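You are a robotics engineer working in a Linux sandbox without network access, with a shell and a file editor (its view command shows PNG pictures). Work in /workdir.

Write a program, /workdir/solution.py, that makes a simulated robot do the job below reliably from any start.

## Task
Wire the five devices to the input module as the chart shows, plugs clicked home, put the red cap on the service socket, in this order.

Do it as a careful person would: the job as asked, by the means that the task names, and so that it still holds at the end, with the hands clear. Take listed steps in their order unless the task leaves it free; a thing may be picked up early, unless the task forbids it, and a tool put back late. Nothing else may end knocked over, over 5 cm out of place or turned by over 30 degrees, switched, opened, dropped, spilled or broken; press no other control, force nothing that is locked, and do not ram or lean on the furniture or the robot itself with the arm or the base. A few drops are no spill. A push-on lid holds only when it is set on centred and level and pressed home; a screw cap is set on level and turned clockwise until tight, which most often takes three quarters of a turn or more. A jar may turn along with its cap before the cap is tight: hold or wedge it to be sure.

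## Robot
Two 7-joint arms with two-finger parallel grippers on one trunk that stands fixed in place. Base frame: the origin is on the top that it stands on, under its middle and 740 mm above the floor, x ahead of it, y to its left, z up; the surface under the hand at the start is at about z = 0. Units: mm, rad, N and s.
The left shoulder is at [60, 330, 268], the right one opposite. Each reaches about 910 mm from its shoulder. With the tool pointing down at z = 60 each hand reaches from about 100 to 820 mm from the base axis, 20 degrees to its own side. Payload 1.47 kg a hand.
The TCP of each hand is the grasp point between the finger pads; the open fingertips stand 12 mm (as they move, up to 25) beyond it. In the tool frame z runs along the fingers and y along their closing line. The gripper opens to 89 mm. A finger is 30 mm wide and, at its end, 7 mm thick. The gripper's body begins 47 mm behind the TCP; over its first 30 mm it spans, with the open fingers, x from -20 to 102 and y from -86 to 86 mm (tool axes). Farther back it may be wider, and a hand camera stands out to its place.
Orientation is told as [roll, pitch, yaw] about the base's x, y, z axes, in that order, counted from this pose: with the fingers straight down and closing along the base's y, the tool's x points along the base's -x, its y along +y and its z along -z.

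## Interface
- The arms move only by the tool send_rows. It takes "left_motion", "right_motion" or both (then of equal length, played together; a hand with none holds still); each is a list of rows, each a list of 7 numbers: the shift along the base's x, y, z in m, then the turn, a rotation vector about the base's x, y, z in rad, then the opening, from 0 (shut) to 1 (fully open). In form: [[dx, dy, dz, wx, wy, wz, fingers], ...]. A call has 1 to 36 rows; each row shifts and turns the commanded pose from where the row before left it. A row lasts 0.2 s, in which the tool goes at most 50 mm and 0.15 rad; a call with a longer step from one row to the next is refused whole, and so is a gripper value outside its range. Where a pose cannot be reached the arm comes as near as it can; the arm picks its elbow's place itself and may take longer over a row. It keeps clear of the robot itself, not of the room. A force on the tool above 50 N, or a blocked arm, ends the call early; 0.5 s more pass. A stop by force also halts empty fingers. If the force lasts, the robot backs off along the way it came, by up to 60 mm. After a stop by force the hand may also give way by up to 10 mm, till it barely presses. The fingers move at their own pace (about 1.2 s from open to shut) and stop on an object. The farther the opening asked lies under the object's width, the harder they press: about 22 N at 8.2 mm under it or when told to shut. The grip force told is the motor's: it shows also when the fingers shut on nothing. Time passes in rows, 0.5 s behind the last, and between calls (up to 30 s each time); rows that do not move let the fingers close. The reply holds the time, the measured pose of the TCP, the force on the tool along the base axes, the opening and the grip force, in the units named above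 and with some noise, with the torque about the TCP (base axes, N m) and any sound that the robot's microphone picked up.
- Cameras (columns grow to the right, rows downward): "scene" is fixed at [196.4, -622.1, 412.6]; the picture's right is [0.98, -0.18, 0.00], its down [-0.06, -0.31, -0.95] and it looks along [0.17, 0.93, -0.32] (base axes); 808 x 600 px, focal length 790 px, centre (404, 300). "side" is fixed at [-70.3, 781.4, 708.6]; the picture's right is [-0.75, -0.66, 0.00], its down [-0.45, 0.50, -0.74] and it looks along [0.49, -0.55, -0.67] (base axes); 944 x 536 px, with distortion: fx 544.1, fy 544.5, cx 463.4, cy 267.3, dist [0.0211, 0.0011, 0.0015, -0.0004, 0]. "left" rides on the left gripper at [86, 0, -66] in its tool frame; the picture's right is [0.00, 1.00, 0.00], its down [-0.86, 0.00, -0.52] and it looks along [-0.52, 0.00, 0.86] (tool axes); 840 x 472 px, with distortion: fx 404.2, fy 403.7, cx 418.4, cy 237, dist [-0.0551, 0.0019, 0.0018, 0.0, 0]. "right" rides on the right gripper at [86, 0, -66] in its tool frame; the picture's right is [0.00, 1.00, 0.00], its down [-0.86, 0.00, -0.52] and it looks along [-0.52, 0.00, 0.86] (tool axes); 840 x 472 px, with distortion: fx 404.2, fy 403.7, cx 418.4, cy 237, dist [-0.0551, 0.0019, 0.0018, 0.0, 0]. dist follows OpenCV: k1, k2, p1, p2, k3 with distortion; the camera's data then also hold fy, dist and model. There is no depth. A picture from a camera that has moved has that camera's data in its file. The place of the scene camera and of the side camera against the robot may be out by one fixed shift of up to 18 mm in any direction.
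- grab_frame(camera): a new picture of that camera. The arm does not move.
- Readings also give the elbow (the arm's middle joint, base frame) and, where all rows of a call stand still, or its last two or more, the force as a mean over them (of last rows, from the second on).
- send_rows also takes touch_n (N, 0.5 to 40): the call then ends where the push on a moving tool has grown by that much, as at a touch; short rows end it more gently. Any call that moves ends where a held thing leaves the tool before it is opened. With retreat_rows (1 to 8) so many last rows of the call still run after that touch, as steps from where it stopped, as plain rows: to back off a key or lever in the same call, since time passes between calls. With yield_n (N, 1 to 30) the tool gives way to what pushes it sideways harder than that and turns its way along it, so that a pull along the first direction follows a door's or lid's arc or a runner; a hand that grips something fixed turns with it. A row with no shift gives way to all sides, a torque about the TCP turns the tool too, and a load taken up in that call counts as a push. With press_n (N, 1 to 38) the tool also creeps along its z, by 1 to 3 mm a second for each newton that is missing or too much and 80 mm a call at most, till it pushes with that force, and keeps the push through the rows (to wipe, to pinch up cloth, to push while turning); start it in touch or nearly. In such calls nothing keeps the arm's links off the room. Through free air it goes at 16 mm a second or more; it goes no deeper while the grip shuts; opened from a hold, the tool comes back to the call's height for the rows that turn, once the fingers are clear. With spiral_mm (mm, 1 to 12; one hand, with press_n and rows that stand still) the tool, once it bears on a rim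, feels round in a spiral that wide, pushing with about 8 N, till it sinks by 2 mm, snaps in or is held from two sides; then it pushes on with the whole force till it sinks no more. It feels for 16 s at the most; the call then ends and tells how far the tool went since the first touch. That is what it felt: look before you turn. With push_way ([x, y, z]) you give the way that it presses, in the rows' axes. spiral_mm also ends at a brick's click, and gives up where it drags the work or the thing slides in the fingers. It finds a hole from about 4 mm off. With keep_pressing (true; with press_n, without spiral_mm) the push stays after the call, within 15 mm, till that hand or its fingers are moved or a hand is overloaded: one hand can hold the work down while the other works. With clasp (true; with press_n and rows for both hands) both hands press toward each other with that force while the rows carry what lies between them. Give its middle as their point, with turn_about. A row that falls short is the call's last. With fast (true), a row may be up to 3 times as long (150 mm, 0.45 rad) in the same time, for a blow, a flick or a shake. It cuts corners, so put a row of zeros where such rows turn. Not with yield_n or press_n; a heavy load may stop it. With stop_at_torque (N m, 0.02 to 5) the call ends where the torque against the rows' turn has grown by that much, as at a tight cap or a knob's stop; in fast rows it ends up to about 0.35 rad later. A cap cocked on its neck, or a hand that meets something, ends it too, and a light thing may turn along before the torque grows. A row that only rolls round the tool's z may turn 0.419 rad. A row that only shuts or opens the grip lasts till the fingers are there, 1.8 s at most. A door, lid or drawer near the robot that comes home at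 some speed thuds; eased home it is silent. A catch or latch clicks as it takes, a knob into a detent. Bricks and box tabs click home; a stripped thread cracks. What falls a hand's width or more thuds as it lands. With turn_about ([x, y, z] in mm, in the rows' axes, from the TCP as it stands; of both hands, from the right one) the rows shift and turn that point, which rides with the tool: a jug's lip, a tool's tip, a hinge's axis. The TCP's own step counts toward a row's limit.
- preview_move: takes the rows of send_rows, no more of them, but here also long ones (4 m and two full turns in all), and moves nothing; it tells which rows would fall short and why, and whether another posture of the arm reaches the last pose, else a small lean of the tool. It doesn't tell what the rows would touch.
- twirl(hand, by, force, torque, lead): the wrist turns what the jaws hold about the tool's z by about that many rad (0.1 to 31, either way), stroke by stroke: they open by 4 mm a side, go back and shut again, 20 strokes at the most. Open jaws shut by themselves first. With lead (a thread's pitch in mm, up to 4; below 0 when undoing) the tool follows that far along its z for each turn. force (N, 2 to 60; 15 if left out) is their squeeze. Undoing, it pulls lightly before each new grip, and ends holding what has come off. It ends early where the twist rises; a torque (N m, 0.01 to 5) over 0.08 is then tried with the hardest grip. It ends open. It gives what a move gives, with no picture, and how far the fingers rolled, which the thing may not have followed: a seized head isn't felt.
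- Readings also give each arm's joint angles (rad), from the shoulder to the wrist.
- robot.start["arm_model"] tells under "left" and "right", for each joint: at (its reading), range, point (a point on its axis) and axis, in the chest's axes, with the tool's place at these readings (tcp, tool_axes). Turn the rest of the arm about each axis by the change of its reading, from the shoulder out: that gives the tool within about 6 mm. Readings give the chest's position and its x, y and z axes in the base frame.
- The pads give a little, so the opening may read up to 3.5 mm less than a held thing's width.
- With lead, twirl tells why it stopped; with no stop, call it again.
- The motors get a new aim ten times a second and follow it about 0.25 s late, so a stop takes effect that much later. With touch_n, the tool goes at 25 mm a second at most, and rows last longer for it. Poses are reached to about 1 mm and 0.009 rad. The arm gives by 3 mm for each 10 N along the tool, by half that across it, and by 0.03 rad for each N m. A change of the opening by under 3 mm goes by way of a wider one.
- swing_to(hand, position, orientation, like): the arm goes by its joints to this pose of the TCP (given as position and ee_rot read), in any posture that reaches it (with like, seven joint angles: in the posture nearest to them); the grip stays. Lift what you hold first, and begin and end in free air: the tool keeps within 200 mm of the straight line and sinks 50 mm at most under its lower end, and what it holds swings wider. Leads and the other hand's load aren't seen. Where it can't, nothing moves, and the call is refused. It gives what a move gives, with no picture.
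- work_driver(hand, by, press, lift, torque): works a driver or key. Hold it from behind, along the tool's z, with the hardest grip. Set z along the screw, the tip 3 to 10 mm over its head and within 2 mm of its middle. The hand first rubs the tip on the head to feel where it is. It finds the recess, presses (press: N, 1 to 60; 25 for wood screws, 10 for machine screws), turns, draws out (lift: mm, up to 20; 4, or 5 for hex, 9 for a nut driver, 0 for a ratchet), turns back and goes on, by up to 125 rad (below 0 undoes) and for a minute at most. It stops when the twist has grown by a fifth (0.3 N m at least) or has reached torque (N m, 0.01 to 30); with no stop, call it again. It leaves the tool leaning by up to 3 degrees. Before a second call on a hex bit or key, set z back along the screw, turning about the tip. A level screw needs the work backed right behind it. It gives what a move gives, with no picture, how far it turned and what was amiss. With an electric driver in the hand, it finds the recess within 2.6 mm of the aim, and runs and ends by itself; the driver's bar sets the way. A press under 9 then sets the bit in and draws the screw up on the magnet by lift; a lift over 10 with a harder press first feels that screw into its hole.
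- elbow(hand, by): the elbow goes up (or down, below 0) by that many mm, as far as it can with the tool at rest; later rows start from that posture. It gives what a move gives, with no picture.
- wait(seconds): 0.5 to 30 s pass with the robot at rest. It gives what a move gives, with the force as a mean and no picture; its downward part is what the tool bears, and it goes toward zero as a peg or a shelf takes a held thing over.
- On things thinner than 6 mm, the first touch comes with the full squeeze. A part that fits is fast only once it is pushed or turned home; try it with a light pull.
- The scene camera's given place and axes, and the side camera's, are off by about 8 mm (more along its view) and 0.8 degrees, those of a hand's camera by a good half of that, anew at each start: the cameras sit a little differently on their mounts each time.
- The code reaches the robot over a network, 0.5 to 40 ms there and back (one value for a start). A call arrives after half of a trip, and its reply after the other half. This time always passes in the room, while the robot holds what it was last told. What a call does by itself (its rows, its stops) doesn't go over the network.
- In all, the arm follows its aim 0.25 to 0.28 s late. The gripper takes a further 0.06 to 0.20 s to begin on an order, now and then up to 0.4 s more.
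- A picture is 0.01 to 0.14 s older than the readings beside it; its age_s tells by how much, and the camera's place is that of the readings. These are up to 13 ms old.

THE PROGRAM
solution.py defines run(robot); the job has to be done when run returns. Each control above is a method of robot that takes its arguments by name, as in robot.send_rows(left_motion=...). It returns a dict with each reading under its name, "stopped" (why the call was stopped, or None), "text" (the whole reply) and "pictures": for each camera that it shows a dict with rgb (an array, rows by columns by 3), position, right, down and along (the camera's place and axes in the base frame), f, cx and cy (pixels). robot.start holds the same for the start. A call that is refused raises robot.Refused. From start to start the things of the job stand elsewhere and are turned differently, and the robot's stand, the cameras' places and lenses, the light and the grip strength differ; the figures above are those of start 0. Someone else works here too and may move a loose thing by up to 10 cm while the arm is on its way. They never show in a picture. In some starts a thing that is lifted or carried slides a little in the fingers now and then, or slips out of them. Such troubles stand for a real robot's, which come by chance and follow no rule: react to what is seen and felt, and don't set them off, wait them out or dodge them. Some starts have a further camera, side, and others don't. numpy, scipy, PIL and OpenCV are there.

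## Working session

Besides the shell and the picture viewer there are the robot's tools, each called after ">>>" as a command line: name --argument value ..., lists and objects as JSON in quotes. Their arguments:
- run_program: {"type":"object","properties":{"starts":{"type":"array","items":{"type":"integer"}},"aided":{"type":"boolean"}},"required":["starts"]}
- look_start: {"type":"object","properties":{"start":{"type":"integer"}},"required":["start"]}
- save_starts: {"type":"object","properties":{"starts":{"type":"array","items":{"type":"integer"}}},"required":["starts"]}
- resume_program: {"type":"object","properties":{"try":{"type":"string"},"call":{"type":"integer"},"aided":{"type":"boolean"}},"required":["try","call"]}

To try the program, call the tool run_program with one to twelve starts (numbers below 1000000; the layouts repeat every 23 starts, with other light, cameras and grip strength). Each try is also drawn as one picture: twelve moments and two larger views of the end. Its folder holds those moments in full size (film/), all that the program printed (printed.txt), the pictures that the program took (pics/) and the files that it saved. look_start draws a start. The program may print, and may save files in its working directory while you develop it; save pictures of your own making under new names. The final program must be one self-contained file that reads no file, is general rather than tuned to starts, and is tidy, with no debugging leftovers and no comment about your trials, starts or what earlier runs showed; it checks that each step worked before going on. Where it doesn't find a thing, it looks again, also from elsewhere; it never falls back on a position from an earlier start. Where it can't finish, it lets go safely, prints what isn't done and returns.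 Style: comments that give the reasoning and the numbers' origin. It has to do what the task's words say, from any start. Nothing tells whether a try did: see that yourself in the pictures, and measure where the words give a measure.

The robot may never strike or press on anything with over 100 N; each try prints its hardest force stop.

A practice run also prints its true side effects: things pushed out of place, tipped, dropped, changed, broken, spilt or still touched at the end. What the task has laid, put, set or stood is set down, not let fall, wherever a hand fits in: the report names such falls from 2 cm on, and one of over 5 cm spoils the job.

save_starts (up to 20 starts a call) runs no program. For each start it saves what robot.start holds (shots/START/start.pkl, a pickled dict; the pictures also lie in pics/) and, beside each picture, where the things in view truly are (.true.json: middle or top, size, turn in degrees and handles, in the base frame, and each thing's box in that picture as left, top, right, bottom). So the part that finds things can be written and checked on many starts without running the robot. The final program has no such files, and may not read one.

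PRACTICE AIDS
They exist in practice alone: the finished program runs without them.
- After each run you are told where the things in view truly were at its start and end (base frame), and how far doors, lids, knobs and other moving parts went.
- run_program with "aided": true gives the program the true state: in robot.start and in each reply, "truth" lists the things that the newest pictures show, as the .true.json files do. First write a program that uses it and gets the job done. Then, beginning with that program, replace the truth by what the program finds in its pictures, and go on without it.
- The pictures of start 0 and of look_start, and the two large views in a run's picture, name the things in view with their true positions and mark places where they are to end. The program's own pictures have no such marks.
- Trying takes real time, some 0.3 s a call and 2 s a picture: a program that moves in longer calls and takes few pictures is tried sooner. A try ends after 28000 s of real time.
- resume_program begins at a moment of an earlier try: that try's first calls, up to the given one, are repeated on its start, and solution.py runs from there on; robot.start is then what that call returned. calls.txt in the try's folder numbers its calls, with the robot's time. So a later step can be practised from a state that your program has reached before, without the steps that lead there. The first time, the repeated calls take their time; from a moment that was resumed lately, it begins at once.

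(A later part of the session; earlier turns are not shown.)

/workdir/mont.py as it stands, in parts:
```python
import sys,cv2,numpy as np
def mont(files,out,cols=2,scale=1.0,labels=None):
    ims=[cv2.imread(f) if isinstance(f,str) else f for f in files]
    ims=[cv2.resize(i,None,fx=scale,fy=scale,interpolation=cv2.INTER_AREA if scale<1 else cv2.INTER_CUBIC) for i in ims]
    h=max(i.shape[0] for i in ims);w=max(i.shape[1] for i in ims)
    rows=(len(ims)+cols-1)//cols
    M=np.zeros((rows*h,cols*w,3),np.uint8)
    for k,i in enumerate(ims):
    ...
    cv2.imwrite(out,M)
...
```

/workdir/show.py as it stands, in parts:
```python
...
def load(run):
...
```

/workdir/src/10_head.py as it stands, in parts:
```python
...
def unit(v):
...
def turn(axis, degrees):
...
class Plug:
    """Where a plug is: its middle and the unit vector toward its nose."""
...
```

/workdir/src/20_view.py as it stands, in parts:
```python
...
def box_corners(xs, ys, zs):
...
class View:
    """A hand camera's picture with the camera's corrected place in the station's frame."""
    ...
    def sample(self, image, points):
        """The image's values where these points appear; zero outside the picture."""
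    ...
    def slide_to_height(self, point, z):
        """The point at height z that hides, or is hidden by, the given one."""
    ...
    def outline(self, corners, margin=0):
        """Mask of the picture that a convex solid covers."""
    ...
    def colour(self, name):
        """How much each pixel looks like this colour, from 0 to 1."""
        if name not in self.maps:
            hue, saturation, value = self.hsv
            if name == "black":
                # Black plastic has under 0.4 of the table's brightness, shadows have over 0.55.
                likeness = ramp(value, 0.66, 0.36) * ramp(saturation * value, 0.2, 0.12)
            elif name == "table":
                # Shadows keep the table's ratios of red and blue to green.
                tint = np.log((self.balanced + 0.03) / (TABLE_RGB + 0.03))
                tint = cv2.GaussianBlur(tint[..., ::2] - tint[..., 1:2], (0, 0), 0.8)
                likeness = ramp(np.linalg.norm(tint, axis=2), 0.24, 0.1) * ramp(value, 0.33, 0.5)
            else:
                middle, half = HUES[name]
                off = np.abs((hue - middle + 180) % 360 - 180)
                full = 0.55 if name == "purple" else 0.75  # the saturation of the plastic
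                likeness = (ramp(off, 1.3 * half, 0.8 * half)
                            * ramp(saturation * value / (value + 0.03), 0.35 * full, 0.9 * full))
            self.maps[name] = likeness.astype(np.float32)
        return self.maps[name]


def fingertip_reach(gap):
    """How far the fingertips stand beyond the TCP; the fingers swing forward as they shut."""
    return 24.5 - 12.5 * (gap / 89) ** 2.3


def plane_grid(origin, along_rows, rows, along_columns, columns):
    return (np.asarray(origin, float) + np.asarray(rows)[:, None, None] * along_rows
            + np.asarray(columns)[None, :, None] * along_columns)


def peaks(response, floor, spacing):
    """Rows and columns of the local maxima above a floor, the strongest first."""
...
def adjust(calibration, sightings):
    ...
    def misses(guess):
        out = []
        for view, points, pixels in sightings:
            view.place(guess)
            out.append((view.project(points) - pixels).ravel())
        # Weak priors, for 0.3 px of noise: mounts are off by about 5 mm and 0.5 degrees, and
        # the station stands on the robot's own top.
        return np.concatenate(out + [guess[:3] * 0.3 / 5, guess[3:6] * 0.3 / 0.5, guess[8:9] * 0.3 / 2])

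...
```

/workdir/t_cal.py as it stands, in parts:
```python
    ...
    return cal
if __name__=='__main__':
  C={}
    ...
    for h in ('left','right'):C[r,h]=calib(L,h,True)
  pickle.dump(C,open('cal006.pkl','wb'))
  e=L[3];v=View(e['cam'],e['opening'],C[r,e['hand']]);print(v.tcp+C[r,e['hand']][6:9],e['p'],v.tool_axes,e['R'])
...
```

View /workdir/v/b.png

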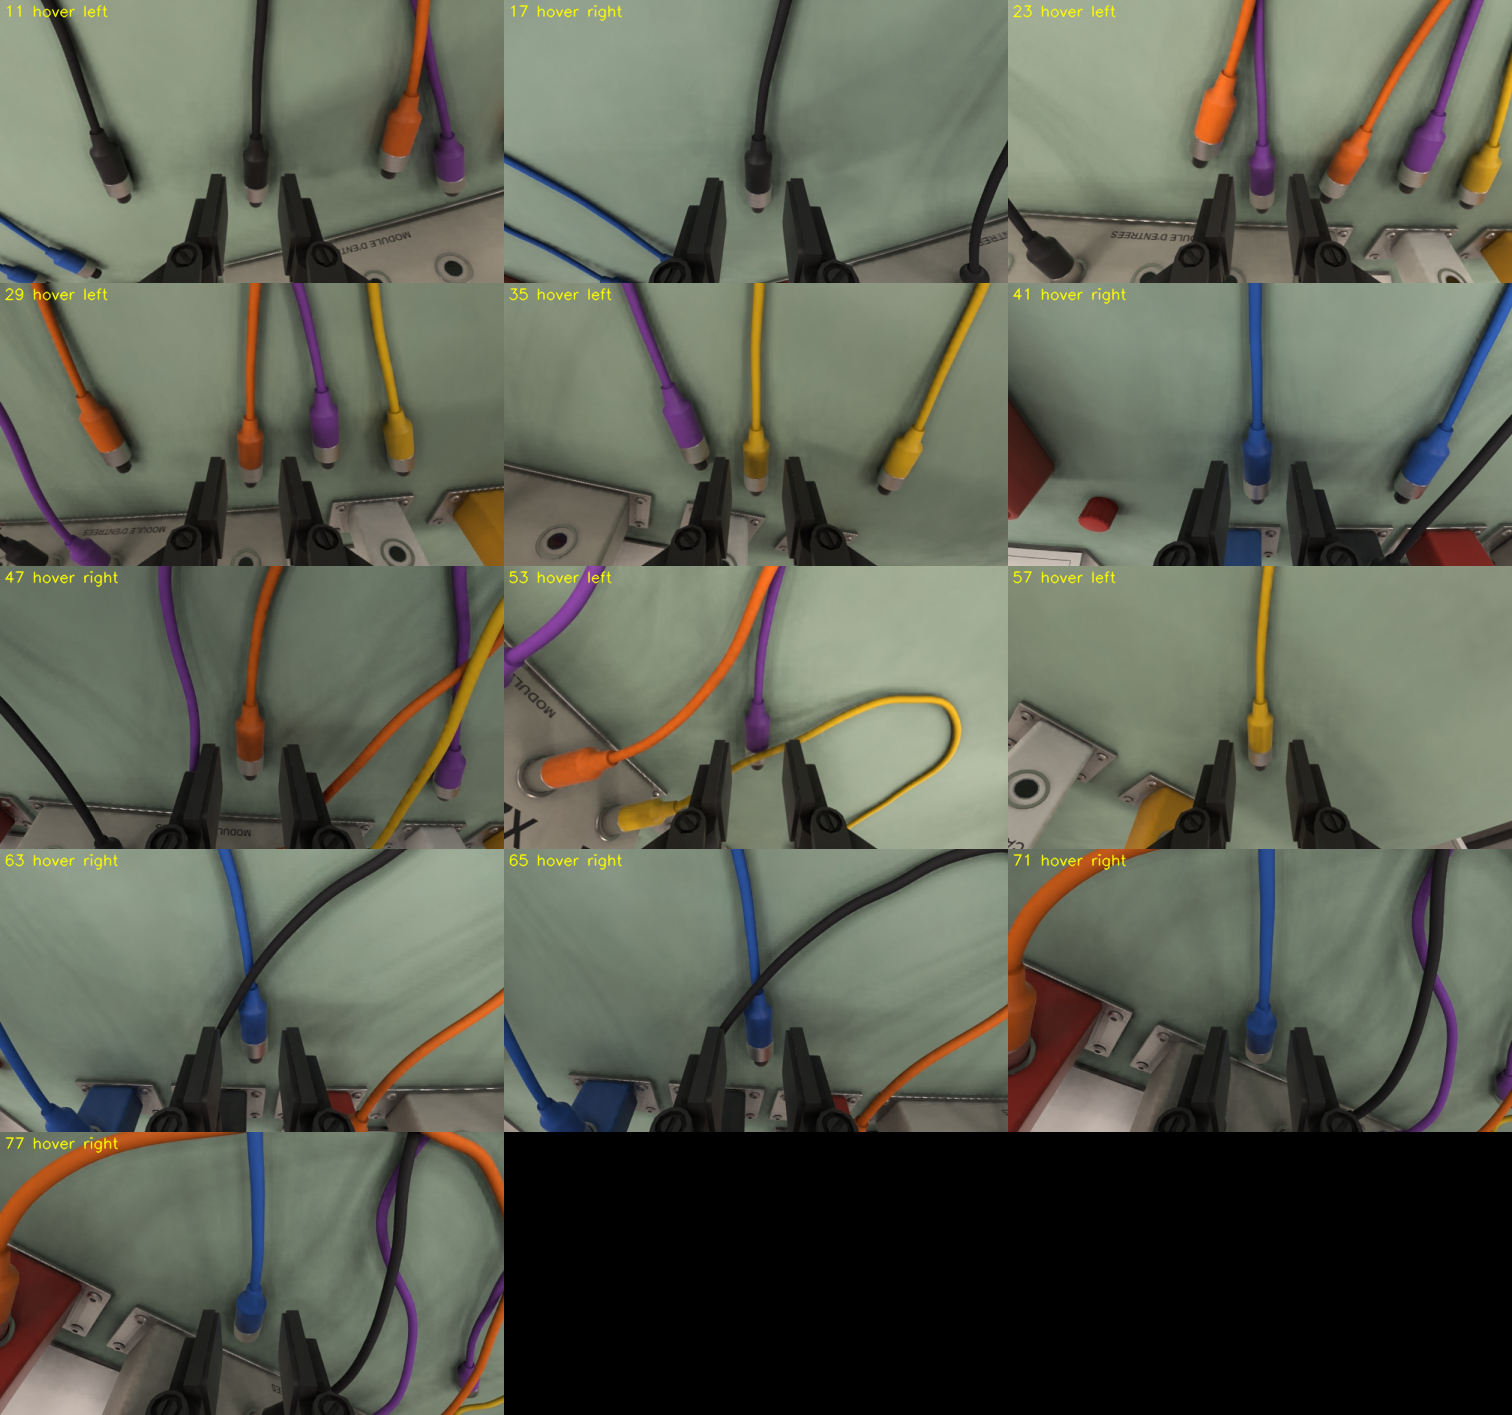

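View /workdir/v/c.png

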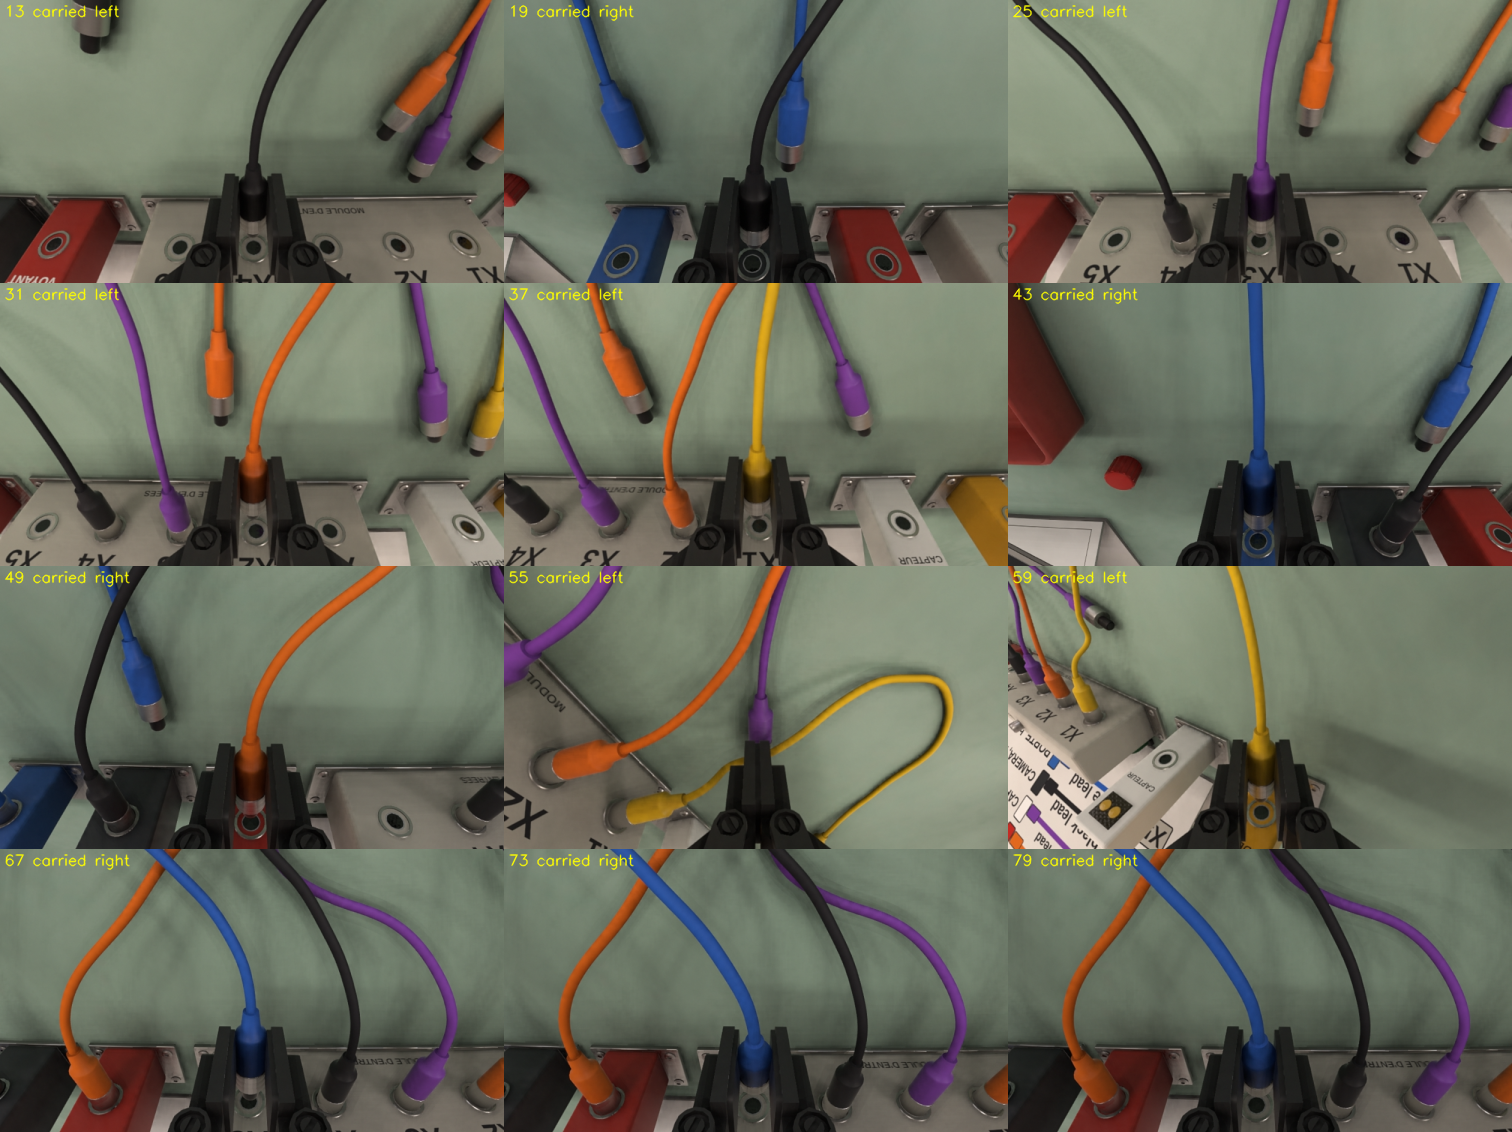

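```bash
cd /workdir && cat > src/30_find.py <<'EOF'
# ---------------------------------------------------------------- plugs

# Edges of a plug that a picture is probed for. Outline points, taken on both sides:
# (place, radius, slope of the profile, whether the inside is the black nose).
OUTLINE = np.array([(s, BODY_R, 0, 0) for s in (-14, -10, -6, -2, 3)]
                   + [(-16.5, 6.5, 0.76, 0), (-18, 5.35, 0.76, 0), (-18, 5.35, 0.76, 0)]
                   + [(-24, 3.75, 0.1, 0), (-27.5, 3.4, 0.1, 0), (-33, CABLE_R, 0, 0), (26, NOSE_R, 0, 1)] * 1)
# Points of rims across the plug: (place, radius, angle from the camera's side, whether black).
RIMS = np.array([(NUT, BODY_R, angle, 0) for angle in (-45, -30, -15, 0, 0, 15, 30, 45)]
                + [(NOSE, NOSE_R, angle, 1) for angle in (-35, -12, 12, 35)])


def edge_match(view, lead, centres, axes, probe):
    """How well the picture shows a plug in each of these poses, from about 0 to 1.

    Each edge point counts the colour just inside it less the colour just outside.
    """
    toward = unit(view.eye - centres)
    across = unit(np.cross(axes, toward))
    facing = np.cross(across, axes)
    lean = ((axes * toward).sum(1) / (facing * toward).sum(1))[:, None]
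    s, radius, slope, dark = np.tile(OUTLINE, (2, 1)).T
    cos = np.clip(slope * lean, -0.9, 0.9)  # a cone's outline wanders round it in a slant view
    sin = np.sqrt(1 - cos ** 2) * np.repeat([1, -1], len(OUTLINE))
    points = np.stack([s + 0 * cos, radius * cos, radius * sin], -1)
    outward = unit(np.stack([-slope + 0 * cos, cos, sin], -1))
    s, radius, angle, rim_dark = RIMS.T
    # Seen from ahead, the far half of the nose's rim is its outline.
    cos = np.cos(np.radians(angle)) * np.where((lean > 0) & (rim_dark > 0), -1, 1)
    rim_points = np.stack([s + 0 * cos, radius * cos, radius * np.sin(np.radians(angle)) + 0 * cos], -1)
    rim_outward = np.hypot(1, lean)[..., None] * AHEAD + 0 * rim_points
    frames = np.stack([axes, facing, across], 1)
    points = centres[:, None] + np.concatenate([points, rim_points], 1) @ frames
    outward = probe * np.concatenate([outward, rim_outward], 1) @ frames
    layers = view.layers(lead)
    inside, outside = view.sample(layers, points - outward), view.sample(layers, points + outward)
    step = np.where(np.concatenate([dark, rim_dark]) > 0, (inside - outside)[..., 1], (inside - outside)[..., 0])
    return (step * np.minimum(inside[..., 2], outside[..., 2])).mean(1)


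def pointing(heading, pitch):
    heading, pitch = np.radians(heading), np.radians(pitch)
    return np.stack([np.cos(heading) * np.cos(pitch), np.sin(heading) * np.cos(pitch),
                     np.sin(pitch) + 0 * heading], -1)


def climb(merit, start, spread, rounds=10):
    """Cross-entropy search. The merit gets a batch of guesses and a probe distance that shrinks."""
    random = np.random.default_rng(0)
    best, scatter = np.array(start, float), np.diag(np.square(spread))
    for probe in np.geomspace(2.0, 0.6, rounds):
        guesses = random.multivariate_normal(best, scatter, 200, method="eigh")
        elite = guesses[np.argsort(merit(guesses, probe))[-20:]]
        scatter = 0.3 * scatter + 0.7 * (elite - best).T @ (elite - best) / len(elite)
        best = elite.mean(0)
    return best


def lying_misfit(centres, axes):
    """A plug cannot sink into the table, and mostly it lies flat on it."""
    lowest = centres[:, 2] - NUT_R + np.minimum(NUT_FRONT * axes[:, 2], SHOULDER * axes[:, 2])
    return 0.02 * np.maximum(-lowest - 0.5, 0) + 0.004 * np.minimum(np.abs(lowest), 5) + 0.1 * np.abs(axes[:, 2])


def fit_plug(views, lead, guess, spread=(2, 2, 2, 6, 4)):
    """The pose near the guess that agrees best with the pictures."""
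    def match(poses, probe):
        axes = pointing(poses[:, 3], poses[:, 4])
        return np.mean([edge_match(view, lead, poses[:, :3], axes, probe) for view in views], 0)

    def merit(poses, probe):
        return match(poses, probe) - lying_misfit(poses[:, :3], pointing(poses[:, 3], poses[:, 4]))

    pose = climb(merit, [*guess.centre, guess.heading, guess.pitch], spread)
    return Plug(pose[:3], pointing(*pose[3:]), match(pose[None], 1.3)[0])


BENCH_X, BENCH_Y = np.arange(-350.0, 40), np.arange(-520.0, 480)  # where loose things may lie


def disc_mean(image, radius):
    disc = cv2.getStructuringElement(cv2.MORPH_ELLIPSE, (2 * radius + 1, 2 * radius + 1))
    return cv2.filter2D(image, -1, disc / np.float32(disc.sum()))


def from_above(view, name, z):
    """A colour's map of the bench at 1 px to the mm, true to scale for things at height z."""
    return view.sample(view.colour(name) * view.open_table, plane_grid((0, 0, z), AHEAD, BENCH_X, LEFT, BENCH_Y))


def find_plugs(views, lead):
    """All plugs of this lead that the pictures show, the surest first."""
    plugs = []
    for view in views:
        # A disc of 11 mm fits into a plug's body, while a cable fills only half of it.
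        for row, column in peaks(disc_mean(from_above(view, lead, 10), 5), 0.62, 9)[:6]:
            spot = np.array([BENCH_X[row], BENCH_Y[column], 10])
            if any(np.linalg.norm(view.slide_to_height(spot, p.centre[2]) - p.at(-5)) < 12 for p in plugs):
                continue
            seeing = [other for other in views if other.shows(spot)] or [view]
            heights = (7.5, 12, 18, 25, 33, 42) if len(seeing) > 1 else (7.5, SOCKET_Z)
            z, heading, s = np.array(list(itertools.product(heights, range(0, 360, 10), (-10, -7, -4, -1)))).T
            axes = pointing(heading, 0)
            centres = view.slide_to_height(spot, z[:, None]) - s[:, None] * axes
            match = np.mean([edge_match(other, lead, centres, axes, 2.5) for other in seeing], 0)
            k = np.argmax(match - lying_misfit(centres, axes))
            if match[k] > 0.2:
                plug = fit_plug(seeing, lead, Plug(centres[k], axes[k]))
                if plug.score > 0.3:
                    plugs.append(plug)
    plugs.sort(key=lambda plug: -plug.score)
    return [plug for k, plug in enumerate(plugs)
            if all(np.linalg.norm(plug.centre - surer.centre) > 15 for surer in plugs[:k])]


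EOF
python3 - <<'EOF'
s=open('/workdir/src/20_view.py').read()
s=s.replace('''        return self.maps[name]

''','''        return self.maps[name]

    def layers(self, lead):
        """The lead's colour, black, and what the fingers leave open, stacked for one look-up."""
        if (lead, "layers") not in self.maps:
            self.maps[lead, "layers"] = np.dstack([self.colour(lead), self.colour("black"), self.open_view])
        return self.maps[lead, "layers"]

    def shows(self, point, margin=12):
        """Whether the point and its surroundings are in the picture, clear of the fingers."""
        around = point + box_corners((-margin, margin), (-margin, margin), (0,))
        return self.sample(self.open_view, around).mean() > 0.7

''',1)
s=s.replace("guess[8:9] * 0.3 / 2]","guess[8:9] * 0.3 / 0.5]")
open('/workdir/src/20_view.py','w').write(s)
EOF
cat > t_plug.py <<'EOF'
import glob,sys,pickle,time
exec(''.join(open(f).read() for f in sorted(glob.glob('src/[123]*.py'))))
from show import load
from mont import mont
np.set_printoptions(precision=1,suppress=True,linewidth=200)
C=pickle.load(open('cal006.pkl','rb'))
def truth(e,lead,cal):
    out=[]
    for t in e['truth']:
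        if t['name']==lead+' plug':
            out.append(Plug(turn(UP,-cal[9])@(np.array(t['centre'])-cal[6:9]),pointing(t['yaw']+90,t['tilt']-90)))
    return out
if __name__=='__main__':
  for r in sys.argv[1:]:
    L=load(r);E=[];miss=[];false=[];T=[]
    for i,e in enumerate(L):
        if e['tag']!='over':continue
        cal=C[r,e['hand']];v=View(e['cam'],e['opening'],cal);t0=time.time()
        for lead in CHART:
            ps=find_plugs([v],lead);ts=truth(e,lead,cal)
            for t in ts:
                m=[p for p in ps if np.linalg.norm(p.centre-t.centre)<12]
                if m:
                    p=m[0];ps=[q for q in ps if q is not p]
                    if t.centre[2]<30:E.append([*(p.centre-t.centre),p.heading-t.heading,p.pitch-t.pitch,p.score,list(CHART).index(lead),i])
                elif v.shows(t.centre,20) and t.centre[2]<30:miss.append((i,lead,t.centre))
            false+=[(i,lead,p.centre,round(p.heading),round(p.score,2)) for p in ps]
        T.append(time.time()-t0)
    E=np.array(E);print(r,len(E),'mean',E[:,:5].mean(0),'sd',E[:,:5].std(0),'time',np.mean(T))
    for k,lead in enumerate(CHART):
        q=E[E[:,6]==k]
        if len(q):print('  ',lead,len(q),q[:,:5].mean(0),q[:,:5].std(0),'score',(100*np.percentile(q[:,5],[0,20,50,100])))
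    print('bad',[x for x in E if np.abs(x[:3]).max()>3 or abs(x[3])>5])
    print('miss',miss);print('false',false)
EOF
python3 t_cal.py 006_start0 006_start1 006_start10 006_start17 | awk 'NR%6==0' ; python3 t_plug.py 006_start0 006_start1 006_start10 006_start17
```

```text
left 5 [  3.4    1.08   0.42  -0.2   -0.35  -0.43 430.72 249.15  -0.73  -0.12] 0.17 0.19
right 3 [ -1.04  -5.01   4.02   0.28  -0.22   0.32 428.85 250.12  -0.39  -0.05] 0.16 0.18
left 5 [ -1.28  -1.2   -8.6   -0.12   0.28  -0.   430.19 100.08  -0.51   0.22] 0.18 0.15
right 5 [ -0.16  -0.31   5.4    0.27   0.07  -0.44 428.68 100.38  -0.5    0.11] 0.2 0.17
left 4 [ -2.04   6.98   6.93   0.28  -0.11  -0.06 429.72   0.6   -0.14   0.09] 0.19 0.16
right 4 [  1.84   1.41  -2.2    0.17   0.18   0.09 429.89  -0.94  -0.46   0.04] 0.16 0.14
left 4 [ -0.82  -3.89  -1.53  -0.36  -0.37   0.1  429.57 248.36  -1.21  -0.17] 0.2 0.19
right 4 [  3.01   4.63  -2.45   0.34   0.17  -0.37 428.96 250.87  -0.46   0.02] 0.16 0.16
006_start0 69 mean [ 0.9 -0.7  0.1 -0.5 -0.6] sd [0.7 0.8 1.6 0.8 2.3] time 0.9854797033163217
   yellow 1 [ 1.  -0.3  0.8  2.5 -1.8] [0. 0. 0. 0. 0.] score [96.9 96.9 96.9 96.9]
   orange 11 [ 0.6 -1.1  0.7 -1.5  4.1] [0.4 0.3 0.4 0.4 0.8] score [49.6 52.3 55.7 60.9]
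   purple 15 [ 1.6 -0.3 -1.4  0.2 -0.5] [0.2 0.9 0.1 0.3 0.5] score [88.1 91.2 92.4 95.8]
   black 21 [-0.  -0.1  1.9 -0.3 -2.6] [0.5 0.4 1.4 0.4 0.8] score [71.2 72.9 86.4 91.5]
   blue 21 [ 1.3 -1.5 -1.  -1.  -1.2] [0.2 0.2 0.2 0.5 0.6] score [53.7 69.5 87.5 89.7]
bad [array([-0.8,  0.1,  3.8, -0. , -3.3,  0.9,  3. , 24. ]), array([-0.7,  0.1,  3.5,  0.2, -3.4,  0.9,  3. , 32. ]), array([-0.6, -0. ,  3.2, -0.1, -2.9,  0.9,  3. , 48. ]), array([-0.8,  0.3,  4.6,  0.2, -4.4,  0.9,  3. , 56. ])]
miss [(10, 'yellow', array([-124.4,  296.6,    8.7])), (10, 'yellow', array([-149.2,  211.5,    8.7])), (10, 'orange', array([-50.9, 100.7,   8.7])), (10, 'orange', array([-57.8,  21.7,   8.7])), (14, 'yellow', array([-111.4,  290.6,    8.7])), (14, 'yellow', array([-149.2,  211.5,    8.7])), (14, 'orange', array([-50.9, 100.7,   8.7])), (14, 'orange', array([-57.8,  21.7,   8.7])), (20, 'yellow', array([-141.1,  194.5,    8.7])), (24, 'yellow', array([-141.1,  194.5,    8.7])), (28, 'yellow', array([-141.1,  194.5,    8.7])), (28, 'black', array([-158.5, -115.5,    8.7])), (32, 'yellow', array([-141.1,  194.5,    8.7])), (36, 'yellow', array([-141.1,  194.5,    8.7])), (40, 'yellow', array([-141.1,  194.5,    8.7])), (40, 'blue', array([ -58.2, -244.3,    8.7])), (44, 'yellow', array([-141.1,  194.5,    8.7])), (48, 'yellow', array([-141.1,  194.5,    8.7])), (52, 'yellow', array([-141.1,  194.5,    8.7])), (60, 'yellow', array([-141.1,  194.5,    8.7]))]
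false [(10, 'yellow', array([-128.4,  296.7,   23.3]), -15, np.float32(0.97)), (10, 'yellow', array([-151. ,  215.8,   20.4]), -21, np.float32(0.86)), (10, 'orange', array([-72.8, 129.1,  44.6]), -7, np.float32(0.66)), (10, 'orange', array([-78.7,  62. ,  44.2]), -13, np.float32(0.65)), (10, 'black', array([-36.5,  24.4,   7.9]), -18, np.float32(0.4)), (10, 'black', array([-28.8, 102.9,   7.6]), -15, np.float32(0.39)), (10, 'black', array([-19.8,  71.5,   8. ]), -12, np.float32(0.37)), (14, 'yellow', array([-150.3,  215.5,   20.4]), -19, np.float32(0.97)), (14, 'yellow', array([-116.1,  291.3,   26.9]), -16, np.float32(0.96)), (14, 'orange', array([-65.2, 121.1,  35.2]), -6, np.float32(0.77)), (14, 'orange', array([-77.1,  62.9,  45.5]), -13, np.float32(0.65)), (14, 'black', array([-36.5,  24.1,   7.7]), -20, np.float32(0.42)), (14, 'black', array([-29.3, 103. ,   7.6]), -15, np.float32(0.41)), (14, 'black', array([-25.2,  86.6,   7.7]), 21, np.float32(0.32)), (20, 'yellow', array([-147.1,  173.4,   32.5]), -45, np.float32(0.82)), (20, 'black', array([-122.6,  177.7,    7.6]), -29, np.float32(0.41)), (24, 'yellow', array([-147.8,  172.3,   33. ]), -46, np.float32(0.82)), (24, 'black', array([-122.9,  177.6,    7.6]), -29, np.float32(0.42)), (28, 'yellow', array([-150.8,  163.7,   42.3]), -49, np.float32(0.74)), (28, 'black', array([-169.4, -102.6,   43.5]), -6, np.float32(0.83)), (28, 'black', array([-122.8,  177.9,    7.6]), -27, np.float32(0.43)), (32, 'yellow', array([-150.4,  164.9,   41.1]), -48, np.float32(0.75)), (32, 'black', array([-122.8,  177.6,    7.6]), -28, np.float32(0.41)), (36, 'yellow', array([-151. ,  162.1,   44.2]), -48, np.float32(0.74)), (36, 'black', array([-123. ,  177.6,    7.7]), -28, np.float32(0.42)), (40, 'yellow', array([-149.4,  167.2,   38.5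]), -47, np.float32(0.76)), (40, 'black', array([-122.8,  177.8,    7.6]), -28, np.float32(0.41)), (40, 'blue', array([ -77.9, -219.4,   36.9]), -19, np.float32(0.64)), (44, 'yellow', array([-150.9,  162.9,   42.2]), -49, np.float32(0.73)), (44, 'black', array([-122.7,  177.5,    7.5]), -29, np.float32(0.41)), (48, 'yellow', array([-151.1,  163. ,   43.3]), -48, np.float32(0.75)), (48, 'black', array([-122.8,  177.6,    7.5]), -28, np.float32(0.41)), (52, 'yellow', array([-151.2,  163.2,   42.9]), -49, np.float32(0.73)), (52, 'black', array([-123.1,  177.3,    7.7]), -29, np.float32(0.4)), (56, 'black', array([-122.6,  177.9,    7.6]), -29, np.float32(0.42)), (56, 'black', array([-133.7, -113.5,    7.6]), -167, np.float32(0.3)), (60, 'yellow', array([-147.7,  172.6,   32.8]), -46, np.float32(0.82)), (60, 'black', array([-122.8,  177.7,    7.6]), -28, np.float32(0.42))]
006_start1 28 mean [-0.3  0.1  0.2  0.2 -0.4] sd [1.  1.1 2.6 2.3 3.9] time 0.9286041259765625
   orange 3 [-1.4 -0.9  5.7 -0.6 -5.9] [0.9 1.  2.8 3.2 0.9] score [88.5 90.4 93.4 98.6]
   purple 12 [-0.1  0.5 -0.8  1.   1.2] [1.  1.4 1.2 2.4 4.7] score [48.9 85.5 91.6 98. ]
   black 3 [-0.7  0.6  2.8  0.2 -3. ] [1.1 0.2 1.3 0.6 0.3] score [71.1 75.7 82.7 91.2]
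   blue 10 [-0.2 -0.2 -1.  -0.4  0. ] [0.8 0.5 0.3 1.6 0.6] score [61.8 82.7 88.3 96.8]
bad [array([-1.6, -1.5,  6.3,  1.5, -4.8,  0.9,  1. , 10. ]), array([-0.2,  0.5,  3.4,  0.7, -3.2,  0.8,  3. , 10. ]), array([-2.2,  0.3,  3.9,  0.5, -3.3,  0.9,  3. , 16. ]), array([-2.4, -1.7,  8.8,  1.8, -7. ,  1. ,  1. , 22. ]), array([-0.2,  0.6,  1.9, -5.2, -6. ,  0.9,  1. , 34. ]), array([-2.4, -3.5,  3.2,  9.1, 16.6,  0.5,  2. , 56. ])]
miss [(10, 'yellow', array([-63.4, 201.2,   8.5])), (10, 'orange', array([-66.8, 112.2,   8.5])), (16, 'orange', array([-65.5, 111.7,   8.5])), (16, 'orange', array([-91.6,  38.8,   8.5])), (22, 'yellow', array([-92.1, 284.3,   8.5])), (22, 'yellow', array([-63.4, 201.2,   8.5])), (22, 'orange', array([-93. ,  39.3,   8.5])), (28, 'yellow', array([-92.1, 284.3,   8.5])), (28, 'yellow', array([-63.4, 201.2,   8.5])), (28, 'orange', array([-66.8, 111.2,   8.5])), (28, 'orange', array([-92.1,  31.3,   8.5])), (34, 'yellow', array([-92.1, 284.3,   8.5])), (34, 'yellow', array([-63.4, 201.2,   8.5])), (34, 'purple', array([-75.6, 157.2,   8.5])), (40, 'blue', array([ -71.1, -250.3,    8.5])), (46, 'yellow', array([-90.1, 283.8,   8.5])), (46, 'orange', array([-88.6,  25.8,   8.5])), (52, 'yellow', array([-91.1, 283.3,   8.5])), (56, 'yellow', array([-89.1, 280.3,   8.5]))]
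false [(10, 'yellow', array([-74.8, 178.8,  32.4]), 25, np.float32(0.93)), (10, 'orange', array([-85.2,  89.7,  45.9]), 0, np.float32(0.61)), (10, 'black', array([ -49.9, -333.7,    7.9]), -16, np.float32(0.46)), (10, 'black', array([  18.3, -234.3,    9.5]), 52, np.float32(0.32)), (16, 'orange', array([-113.3,   12.6,   46.8]), -6, np.float32(0.68)), (16, 'orange', array([-90.3,  75.5,  44.5]), 3, np.float32(0.66)), (16, 'black', array([-46.5, 109.1,   8.1]), 16, np.float32(0.35)), (16, 'black', array([ -50. , -333.9,    7.8]), -12, np.float32(0.35)), (22, 'yellow', array([-69.4, 190.1,  29.3]), 23, np.float32(0.95)), (22, 'yellow', array([-99. , 252.8,  44.2]), 29, np.float32(0.69)), (22, 'orange', array([-94.2,  41.3,  31.1]), -16, np.float32(0.82)), (28, 'yellow', array([-70.5, 192.6,  30.6]), 21, np.float32(0.95)), (28, 'yellow', array([-98.4, 265.5,  35.6]), 25, np.float32(0.91)), (28, 'orange', array([-75.5, 111.4,  35.7]), -6, np.float32(0.89)), (28, 'orange', array([-99.4,  42.1,  41.2]), -9, np.float32(0.73)), (28, 'purple', array([ -4.5, -15. ,  17.2]), -5, np.float32(0.7)), (28, 'black', array([-36.2, -47.2,  45.9]), 159, np.float32(0.41)), (28, 'black', array([-82.5,  43.8,  49.4]), -15, np.float32(0.39)), (34, 'yellow', array([-95.2, 278.3,  24.8]), 21, np.float32(0.98)), (34, 'yellow', array([-68.4, 200.7,  26.5]), 19, np.float32(0.95)), (34, 'purple', array([-84.8, 162.4,  40.2]), 22, np.float32(0.59)), (34, 'black', array([-37. , -44.8,  46.9]), 154, np.float32(0.4)), (40, 'black', array([ -62.2, -251.3,   11.2]), 169, np.float32(0.49)), (40, 'black', array([  -4. , -257.1,    9.4]), 5, np.float32(0.43)), (40, 'black', array([-160.6, -132.5,    9.5]), 70, np.float32(0.34)), (40, 'blue', array([ -83.3, -260.5,   41.2]), 3, np.float32(0.54)), (46, 'yellow',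 array([-101.1,  249. ,   40.8]), 39, np.float32(0.9)), (46, 'yellow', array([ -0.7, 115.4,   8. ]), 3, np.float32(0.41)), (46, 'orange', array([-93.3,  25.6,  19.7]), 5, np.float32(0.98)), (46, 'black', array([  1.3, -63.3,  12.3]), -2, np.float32(0.46)), (46, 'black', array([ -50.5, -243.8,    7.8]), -13, np.float32(0.41)), (46, 'black', array([   8.6, -235.7,    9.6]), -67, np.float32(0.33)), (52, 'yellow', array([-99.3, 264.3,  33.6]), 38, np.float32(0.96)), (52, 'purple', array([  1.4, -16.4,   9.3]), -5, np.float32(0.46)), (52, 'black', array([-152.7, -112.4,   10.5]), 57, np.float32(0.41)), (56, 'yellow', array([-93. , 279.5,  21.5]), 48, np.float32(0.97)), (56, 'orange', array([-1.3, 16.9, 15.7]), -5, np.float32(0.59)), (56, 'black', array([-92.5, 124.8,  10.1]), 134, np.float32(0.35)), (62, 'orange', array([-164.1,  -90.5,   10.8]), 128, np.float32(0.33)), (62, 'black', array([-10. , -13.6,  11.3]), 19, np.float32(0.51)), (62, 'black', array([-145.2, -101.4,    8.9]), -129, np.float32(0.31)), (62, 'black', array([   0.7, -226.3,    7.9]), 170, np.float32(0.31)), (64, 'orange', array([-164.1,  -89.9,   11.3]), 128, np.float32(0.34)), (64, 'black', array([-10.5, -15. ,  11.5]), 19, np.float32(0.51)), (64, 'black', array([  32.7, -225.9,    8. ]), 10, np.float32(0.33)), (64, 'black', array([-145.2, -100.1,    8.3]), -131, np.float32(0.31)), (70, 'purple', array([-9.6, 12.4, 17.3]), 5, np.float32(0.71)), (70, 'black', array([ -15.6, -205.6,   50.1]), 146, np.float32(0.3)), (76, 'yellow', array([ -8.8, 129.1,  13.9]), 2, np.float32(0.59)), (76, 'black', array([ -16.4, -203.5,   48.5]), 145, np.float32(0.34))]
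006_start10 24 mean [ 0.2 -0.3  0.6 -0.  -0.7] sd [0.9 1.5 2.4 1.1 2.5] time 1.0155056439913237
   yellow 3 [-0.9  0.2  4.1 -0.4 -4.1] [1.5 2.5 3.4 1.5 1.8] score [79.9 82.2 85.6 88.4]
   orange 2 [-1.3  0.1  4.8 -0.7 -4.7] [0.7 0.8 1.4 1.6 0.4] score [92.4 93.6 95.3 98.1]
   purple 4 [ 0.6  1.4 -0.8 -0.  -0.1] [0.3 0.9 0.1 0.6 0.4] score [58.1 79.8 95.5 98. ]
   black 6 [ 0.3 -0.2  0.3 -0.7 -1.1] [0.3 1.  1.  0.7 1.3] score [72.1 73.6 77.2 95.6]
   blue 9 [ 0.7 -1.3 -0.6  0.7  1.4] [0.2 0.7 0.4 0.7 1.5] score [76.5 85.6 90.6 93.6]
bad [array([-0.6,  1. ,  3.4, -2.3, -4.4,  0.9,  1. , 10. ]), array([-3. ,  3.7,  9. , -2.3, -6.6,  0.9,  0. , 28. ]), array([-1.9, -0.7,  6.2,  0.9, -5.1,  1. ,  1. , 46. ])]
miss [(10, 'yellow', array([-169.4,  204.7,    8.1])), (10, 'yellow', array([-159.5,  116.6,    8.1])), (10, 'orange', array([-116.7,   16.6,    8.1])), (10, 'black', array([ -67.9, -125.5,    8.1])), (16, 'yellow', array([-169.4,  204.7,    8.1])), (16, 'yellow', array([-159.5,  116.6,    8.1])), (16, 'purple', array([-49.4, 187.5,   8.1])), (22, 'yellow', array([-169.4,  204.7,    8.1])), (22, 'yellow', array([-159.5,  117.6,    8.1])), (22, 'orange', array([-85.8, -81.5,   8.1])), (22, 'black', array([ -68.9, -126.5,    8.1])), (28, 'yellow', array([-168.4,  204.7,    8.1])), (28, 'orange', array([-85.8, -81.5,   8.1])), (34, 'orange', array([-85.9, -80. ,   8.5])), (34, 'black', array([ -69. , -125. ,    8.5])), (40, 'orange', array([-85.9, -80. ,   8.5])), (46, 'yellow', array([-153.8,  108. ,    8.5])), (48, 'orange', array([-55.9, -73. ,   8.5])), (48, 'black', array([-147. , -188. ,    8.5])), (50, 'yellow', array([-153.8,  108. ,    8.5])), (50, 'orange', array([-56.9, -70. ,   8.5])), (56, 'black', array([ -20. , -241. ,   11.5])), (56, 'black', array([-126. ,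 -237. ,    8.5])), (62, 'black', array([ -20. , -241. ,   11.5])), (68, 'black', array([ -20. , -241. ,   11.5])), (72, 'black', array([ -20. , -241. ,   11.5]))]
false [(10, 'yellow', array([-163.8,  105.4,   36.1]), 12, np.float32(0.78)), (10, 'yellow', array([-172.3,  180.8,   38.3]), 16, np.float32(0.68)), (10, 'orange', array([-124.7,   16.4,   33.8]), 15, np.float32(0.85)), (10, 'black', array([-152.9, -152.3,   48.9]), -43, np.float32(0.81)), (10, 'black', array([ -87.2, -101.2,   47.4]), -33, np.float32(0.78)), (16, 'yellow', array([-153.9,  125. ,   34.8]), 8, np.float32(0.81)), (16, 'yellow', array([-164.3,  203.9,   25.3]), 6, np.float32(0.8)), (16, 'orange', array([-5.5, 26.7,  9.1]), 2, np.float32(0.58)), (16, 'orange', array([-88.6, -44.1,  43.8]), 2, np.float32(0.47)), (16, 'purple', array([-56.5, 189.4,  32.2]), -12, np.float32(0.66)), (16, 'black', array([-63.4, -79.9,   8.2]), -21, np.float32(0.44)), (16, 'black', array([-137.8,  122.8,    8.3]), 164, np.float32(0.43)), (16, 'black', array([-144.7,  204.4,    8.1]), -18, np.float32(0.4)), (16, 'black', array([-163.9,  -47.4,    7.5]), 149, np.float32(0.38)), (16, 'black', array([-164.4,   -0. ,   45.8]), 143, np.float32(0.34)), (22, 'yellow', array([-156.8,  116.1,   29.6]), 5, np.float32(0.84)), (22, 'yellow', array([-166.1,  195.9,   31.5]), 6, np.float32(0.61)), (22, 'orange', array([-93.4, -56.5,  40.7]), -17, np.float32(0.69)), (22, 'black', array([-79.4, -89.8,  45.7]), -42, np.float32(0.69)), (22, 'black', array([ -82.8, -109.3,   10.2]), -39, np.float32(0.41)), (22, 'black', array([-63.8, -79.7,   9.8]), 175, np.float32(0.3)), (28, 'yellow', array([-173.4,  204.7,   25.4]), 6, np.float32(0.92)), (28, 'orange', array([-99.4, -55.1,  31.3]), -16, np.float32(0.96)), (28, 'black', array([-162.2,  -47.7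,    9.1]), -49, np.float32(0.37)), (28, 'black', array([-150.6,  -60.5,    7.9]), -50, np.float32(0.34)), (28, 'black', array([-138.4,  122.9,    8.6]), -6, np.float32(0.33)), (34, 'orange', array([ -88.2, -114.3,   41.4]), -23, np.float32(0.74)), (34, 'black', array([ -74.7, -151.9,   38.8]), -45, np.float32(0.76)), (34, 'black', array([-65.5, -99.9,  10.5]), -95, np.float32(0.49)), (34, 'black', array([ -54.6, -153.1,   13.2]), -102, np.float32(0.47)), (40, 'yellow', array([-175.3,   79.1,   50.1]), -8, np.float32(0.38)), (40, 'orange', array([-89. , -85.8,  34. ]), -12, np.float32(0.82)), (40, 'orange', array([-1.4, 81.4,  9.5]), 2, np.float32(0.57)), (40, 'orange', array([-138.8,  -65.3,    7.9]), 156, np.float32(0.32)), (40, 'purple', array([-2.7, 18.7, 14.2]), 3, np.float32(0.7)), (40, 'black', array([-136.7,  102. ,   10.7]), -86, np.float32(0.42)), (46, 'yellow', array([-151. ,   87.8,   35. ]), -69, np.float32(0.78)), (46, 'orange', array([-6.9, 68.9, 15.2]), 4, np.float32(0.58)), (46, 'black', array([-146.1,   75.9,   11.2]), -96, np.float32(0.38)), (46, 'black', array([   5.1, -311.1,    8.2]), 103, np.float32(0.31)), (46, 'black', array([   8.2, -228.2,    7.5]), 141, np.float32(0.3)), (48, 'orange', array([-65.5, -72.6,  38. ]), -31, np.float32(0.79)), (48, 'orange', array([-10. ,  64.5,  22.4]), 5, np.float32(0.6)), (48, 'black', array([-144.4, -171.5,   41.1]), -52, np.float32(0.81)), (48, 'black', array([-146.4,   76. ,   11.5]), -98, np.float32(0.4)), (48, 'black', array([ -16.4, -270.8,   48.8]), 105, np.float32(0.36)), (48, 'black', array([   8.2, -228.8,    7.7]), 141, np.float32(0.3)), (50, 'yellow', array([-151.6,   93.3,   28.7]), -68, np.float32(0.81)), (50, 'orange', array([-61. , -70.7,  24.8]), -32, np.float32(0.94)), (50, 'orange', array([-135.5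,  -18. ,    7.6]), -4, np.float32(0.3)), (50, 'black', array([-146.3,   75.7,   11.6]), -97, np.float32(0.4)), (50, 'black', array([   4.8, -310.6,    8.5]), 103, np.float32(0.34)), (50, 'black', array([ -17. , -202.9,   46.7]), 144, np.float32(0.33)), (56, 'purple', array([-11.8,  46.8,   8. ]), 156, np.float32(0.37)), (56, 'black', array([-134.7, -236.6,   37. ]), -27, np.float32(0.74)), (56, 'black', array([ -57.7, -234.5,   58. ]), 10, np.float32(0.39)), (56, 'black', array([  11.3, -232.6,    8.2]), -171, np.float32(0.31)), (62, 'orange', array([  -6.2, -178.9,   10.8]), 3, np.float32(0.47)), (62, 'orange', array([-113.1, -121.3,    7.9]), 146, np.float32(0.34)), (62, 'black', array([-118. , -135.7,   55. ]), -11, np.float32(0.41)), (68, 'orange', array([-114.4, -119.9,    9.2]), 140, np.float32(0.32)), (68, 'orange', array([ -66.4, -170.3,    8.1]), 155, np.float32(0.3)), (68, 'purple', array([-9.6, 39. , 11.4]), 13, np.float32(0.5)), (68, 'black', array([ -25.3, -242.7,   37.4]), -58, np.float32(0.68)), (68, 'black', array([-113.3, -131.7,   53.7]), -13, np.float32(0.35)), (68, 'black', array([  43.2, -226. ,    7.8]), 10, np.float32(0.33)), (68, 'black', array([   9.4, -225.6,    8.1]), 169, np.float32(0.32)), (72, 'orange', array([ -12.2, -181.7,   12.9]), 3, np.float32(0.49)), (72, 'orange', array([ -61.2, -187.8,    9.3]), -55, np.float32(0.3)), (72, 'purple', array([-7.7, 30.7, 19.2]), 0, np.float32(0.63)), (72, 'black', array([ -25.8, -243.3,   38.9]), -59, np.float32(0.68)), (72, 'black', array([-117.7, -104.4,    7.7]), -10, np.float32(0.35)), (72, 'black', array([  36.1, -226.4,    7.6]), 10, np.float32(0.32)), (72, 'black', array([ -18.9, -255.1,   49.5]), -170, np.float32(0.31))]
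006_start17 33 mean [ 0.1 -1.2 -0.9  2.5 -0.6] sd [ 1.   1.5  1.1 10.9  2. ] time 0.7781176933875451
   yellow 1 [ 1.3  0.4 -1.3 -0.3  0.9] [0. 0. 0. 0. 0.] score [41.8 41.8 41.8 41.8]
   orange 2 [-2.6 -3.4  1.8  2.8 -2.5] [0.4 0.3 0.4 0.2 0. ] score [92.3 93.1 94.3 96.3]
   purple 2 [ 1.  -0.7 -2.1  0.2  0. ] [0.8 1.3 0.1 0.1 0. ] score [89.3 90.4 92.1 94.9]
   black 4 [-0.5 -2.5  0.9 18.6 -2.8] [ 1.4  3.2  1.2 26.1  4.7] score [39.8 40.9 49.2 61. ]
   blue 24 [ 0.3 -0.9 -1.3  0.1 -0.2] [0.3 0.5 0.1 0.3 0.7] score [71.7 94.5 95.7 97.7]
bad [array([-2.2, -3.1,  1.4,  2.9, -2.4,  0.9,  1. , 22. ]), array([-2.9, -3.7,  2.3,  2.6, -2.5,  1. ,  1. , 28. ]), array([  1.9,   2.3,   1.3,  63.7, -10.2,   0.4,   3. ,  28. ]), array([-1.2, -6.5, -0.9,  7.2,  2.8,  0.4,  3. , 34. ]), array([-1.4, -3.5,  2.4,  2.4, -2. ,  0.6,  3. , 52. ])]
miss [(10, 'yellow', array([-92.1, 193.4,   9.2])), (10, 'orange', array([-56.6,  10.5,   9.2])), (10, 'orange', array([-58.3, -77.5,   9.2])), (10, 'purple', array([-48. , 150.5,   9.2])), (10, 'black', array([-70.5, -23.6,   9.2])), (16, 'orange', array([-56.6,  10.5,   9.2])), (16, 'orange', array([-58.3, -77.5,   9.2])), (16, 'black', array([-70.5, -23.6,   9.2])), (16, 'black', array([ -75.3, -103.6,    9.2])), (34, 'orange', array([-58.3, -77.5,   9.2])), (34, 'black', array([ -76.3, -105.6,    9.2])), (40, 'orange', array([-58.3, -77.5,   9.2])), (40, 'black', array([ -76.3, -105.6,    9.2])), (46, 'orange', array([-58.3, -77.5,   9.2])), (46, 'black', array([ -76.3, -105.6,    9.2])), (56, 'orange', array([-58.3, -77.5,   9.2])), (56, 'black', array([ -76.3, -105.6,    9.2])), (60, 'orange', array([-58.3, -77.5,   9.2])), (60, 'black', array([ -76.3, -105.6,    9.2])), (64, 'orange', array([-58.3, -77.5,   9.2])), (64, 'black', array([ -76.3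, -105.6,    9.2])), (68, 'orange', array([-58.3, -77.5,   9.2])), (68, 'black', array([ -76.3, -105.6,    9.2])), (72, 'orange', array([-58.3, -77.5,   9.2])), (72, 'black', array([ -76.3, -105.6,    9.2]))]
false [(10, 'yellow', array([-103.1,  191.9,   39.3]), 11, np.float32(0.84)), (10, 'yellow', array([-55.5, 122.5,  34.5]), 5, np.float32(0.79)), (10, 'orange', array([-67.3,  26.2,  32. ]), -10, np.float32(0.85)), (10, 'orange', array([-73.5, -48. ,  38.7]), -22, np.float32(0.81)), (10, 'black', array([-88.7,   9.9,  47.4]), -13, np.float32(0.77)), (10, 'black', array([-37.9, -76.7,   7.7]), -18, np.float32(0.42)), (10, 'black', array([-91.6, -99.2,   8.2]), -173, np.float32(0.32)), (16, 'orange', array([-71.5, -11.3,  34.6]), 13, np.float32(0.78)), (16, 'orange', array([-75.3, -93.1,  38.8]), 3, np.float32(0.74)), (16, 'black', array([-90.1, -50.9,  45.4]), 6, np.float32(0.73)), (16, 'black', array([ -91.6, -116.5,   40.7]), 0, np.float32(0.68)), (16, 'black', array([-35.1,   5.8,   8.7]), 11, np.float32(0.35)), (16, 'black', array([-39.4,  68. ,  43.1]), 23, np.float32(0.33)), (22, 'orange', array([-84. , -86.5,   8.1]), -135, np.float32(0.4)), (28, 'orange', array([-83.2, -85.5,   7.5]), -134, np.float32(0.41)), (28, 'black', array([ -88. , -110.9,    8.6]), -11, np.float32(0.45)), (28, 'black', array([-158.7, -114. ,    8. ]), -166, np.float32(0.32)), (34, 'orange', array([ -78.1, -103.2,   36. ]), 5, np.float32(0.66)), (34, 'black', array([ -96. , -130.2,   40.2]), 8, np.float32(0.7)), (34, 'black', array([ -79.3, -126.6,   44.3]), -140, np.float32(0.39)), (34, 'black', array([-34.2, -89. ,   8.3]), 10, np.float32(0.36)), (40, 'orange', array([ -82.7, -111.7,   42.4]), 8, np.float32(0.61)), (40, 'black', array([ -96.4, -133.7,   41.6]), 9, np.float32(0.71)), (40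, 'black', array([-54.4, -99.2,   8.8]), -141, np.float32(0.4)), (46, 'orange', array([ -81. , -110.4,   41. ]), 6, np.float32(0.59)), (46, 'black', array([ -97.8, -137.8,   43.5]), 11, np.float32(0.68)), (46, 'black', array([ -83.4, -135.2,   50.2]), -143, np.float32(0.34)), (46, 'black', array([-33.1, -83.4,   7.9]), 21, np.float32(0.33)), (52, 'orange', array([-70.4, -88.6,   7.7]), -100, np.float32(0.3)), (52, 'black', array([ -82.1, -138.4,   48.7]), -138, np.float32(0.38)), (52, 'black', array([-32.3, -81.5,   7. ]), 22, np.float32(0.32)), (56, 'orange', array([ -82.4, -114.5,   43.1]), 10, np.float32(0.61)), (56, 'black', array([ -97.5, -138.2,   44.8]), 11, np.float32(0.7)), (56, 'black', array([ -77.4, -131.2,   43.3]), -137, np.float32(0.36)), (56, 'black', array([-33.2, -83.7,   8. ]), 22, np.float32(0.31)), (60, 'orange', array([ -79.2, -109.4,   41.6]), 8, np.float32(0.63)), (60, 'black', array([ -95.4, -134.5,   44.3]), 10, np.float32(0.71)), (60, 'black', array([-44.1, -94.1,   9. ]), -127, np.float32(0.33)), (64, 'orange', array([ -78.1, -107.7,   39.7]), 8, np.float32(0.64)), (64, 'black', array([ -94.8, -133.8,   43.3]), 10, np.float32(0.71)), (64, 'black', array([ -75.7, -128.2,   44. ]), -138, np.float32(0.37)), (64, 'black', array([ -56.4, -117. ,   45.7]), 21, np.float32(0.3)), (68, 'orange', array([ -77.8, -107.3,   39.2]), 8, np.float32(0.64)), (68, 'black', array([ -93. , -131.3,   39.9]), 9, np.float32(0.73)), (68, 'black', array([-52.8, -97.8,   8.8]), 79, np.float32(0.31)), (68, 'black', array([ -57.2, -118.2,   46.8]), 20, np.float32(0.3)), (72, 'orange', array([ -79.4, -109.5,   41.7]), 8, np.float32(0.63)), (72, 'black', array([ -95.1, -134.2,   43.7]), 10, np.float32(0.71)), (72, 'black', array([ -76.4, -129.1,   45.1]), -138, np.float32(0.37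))]
```

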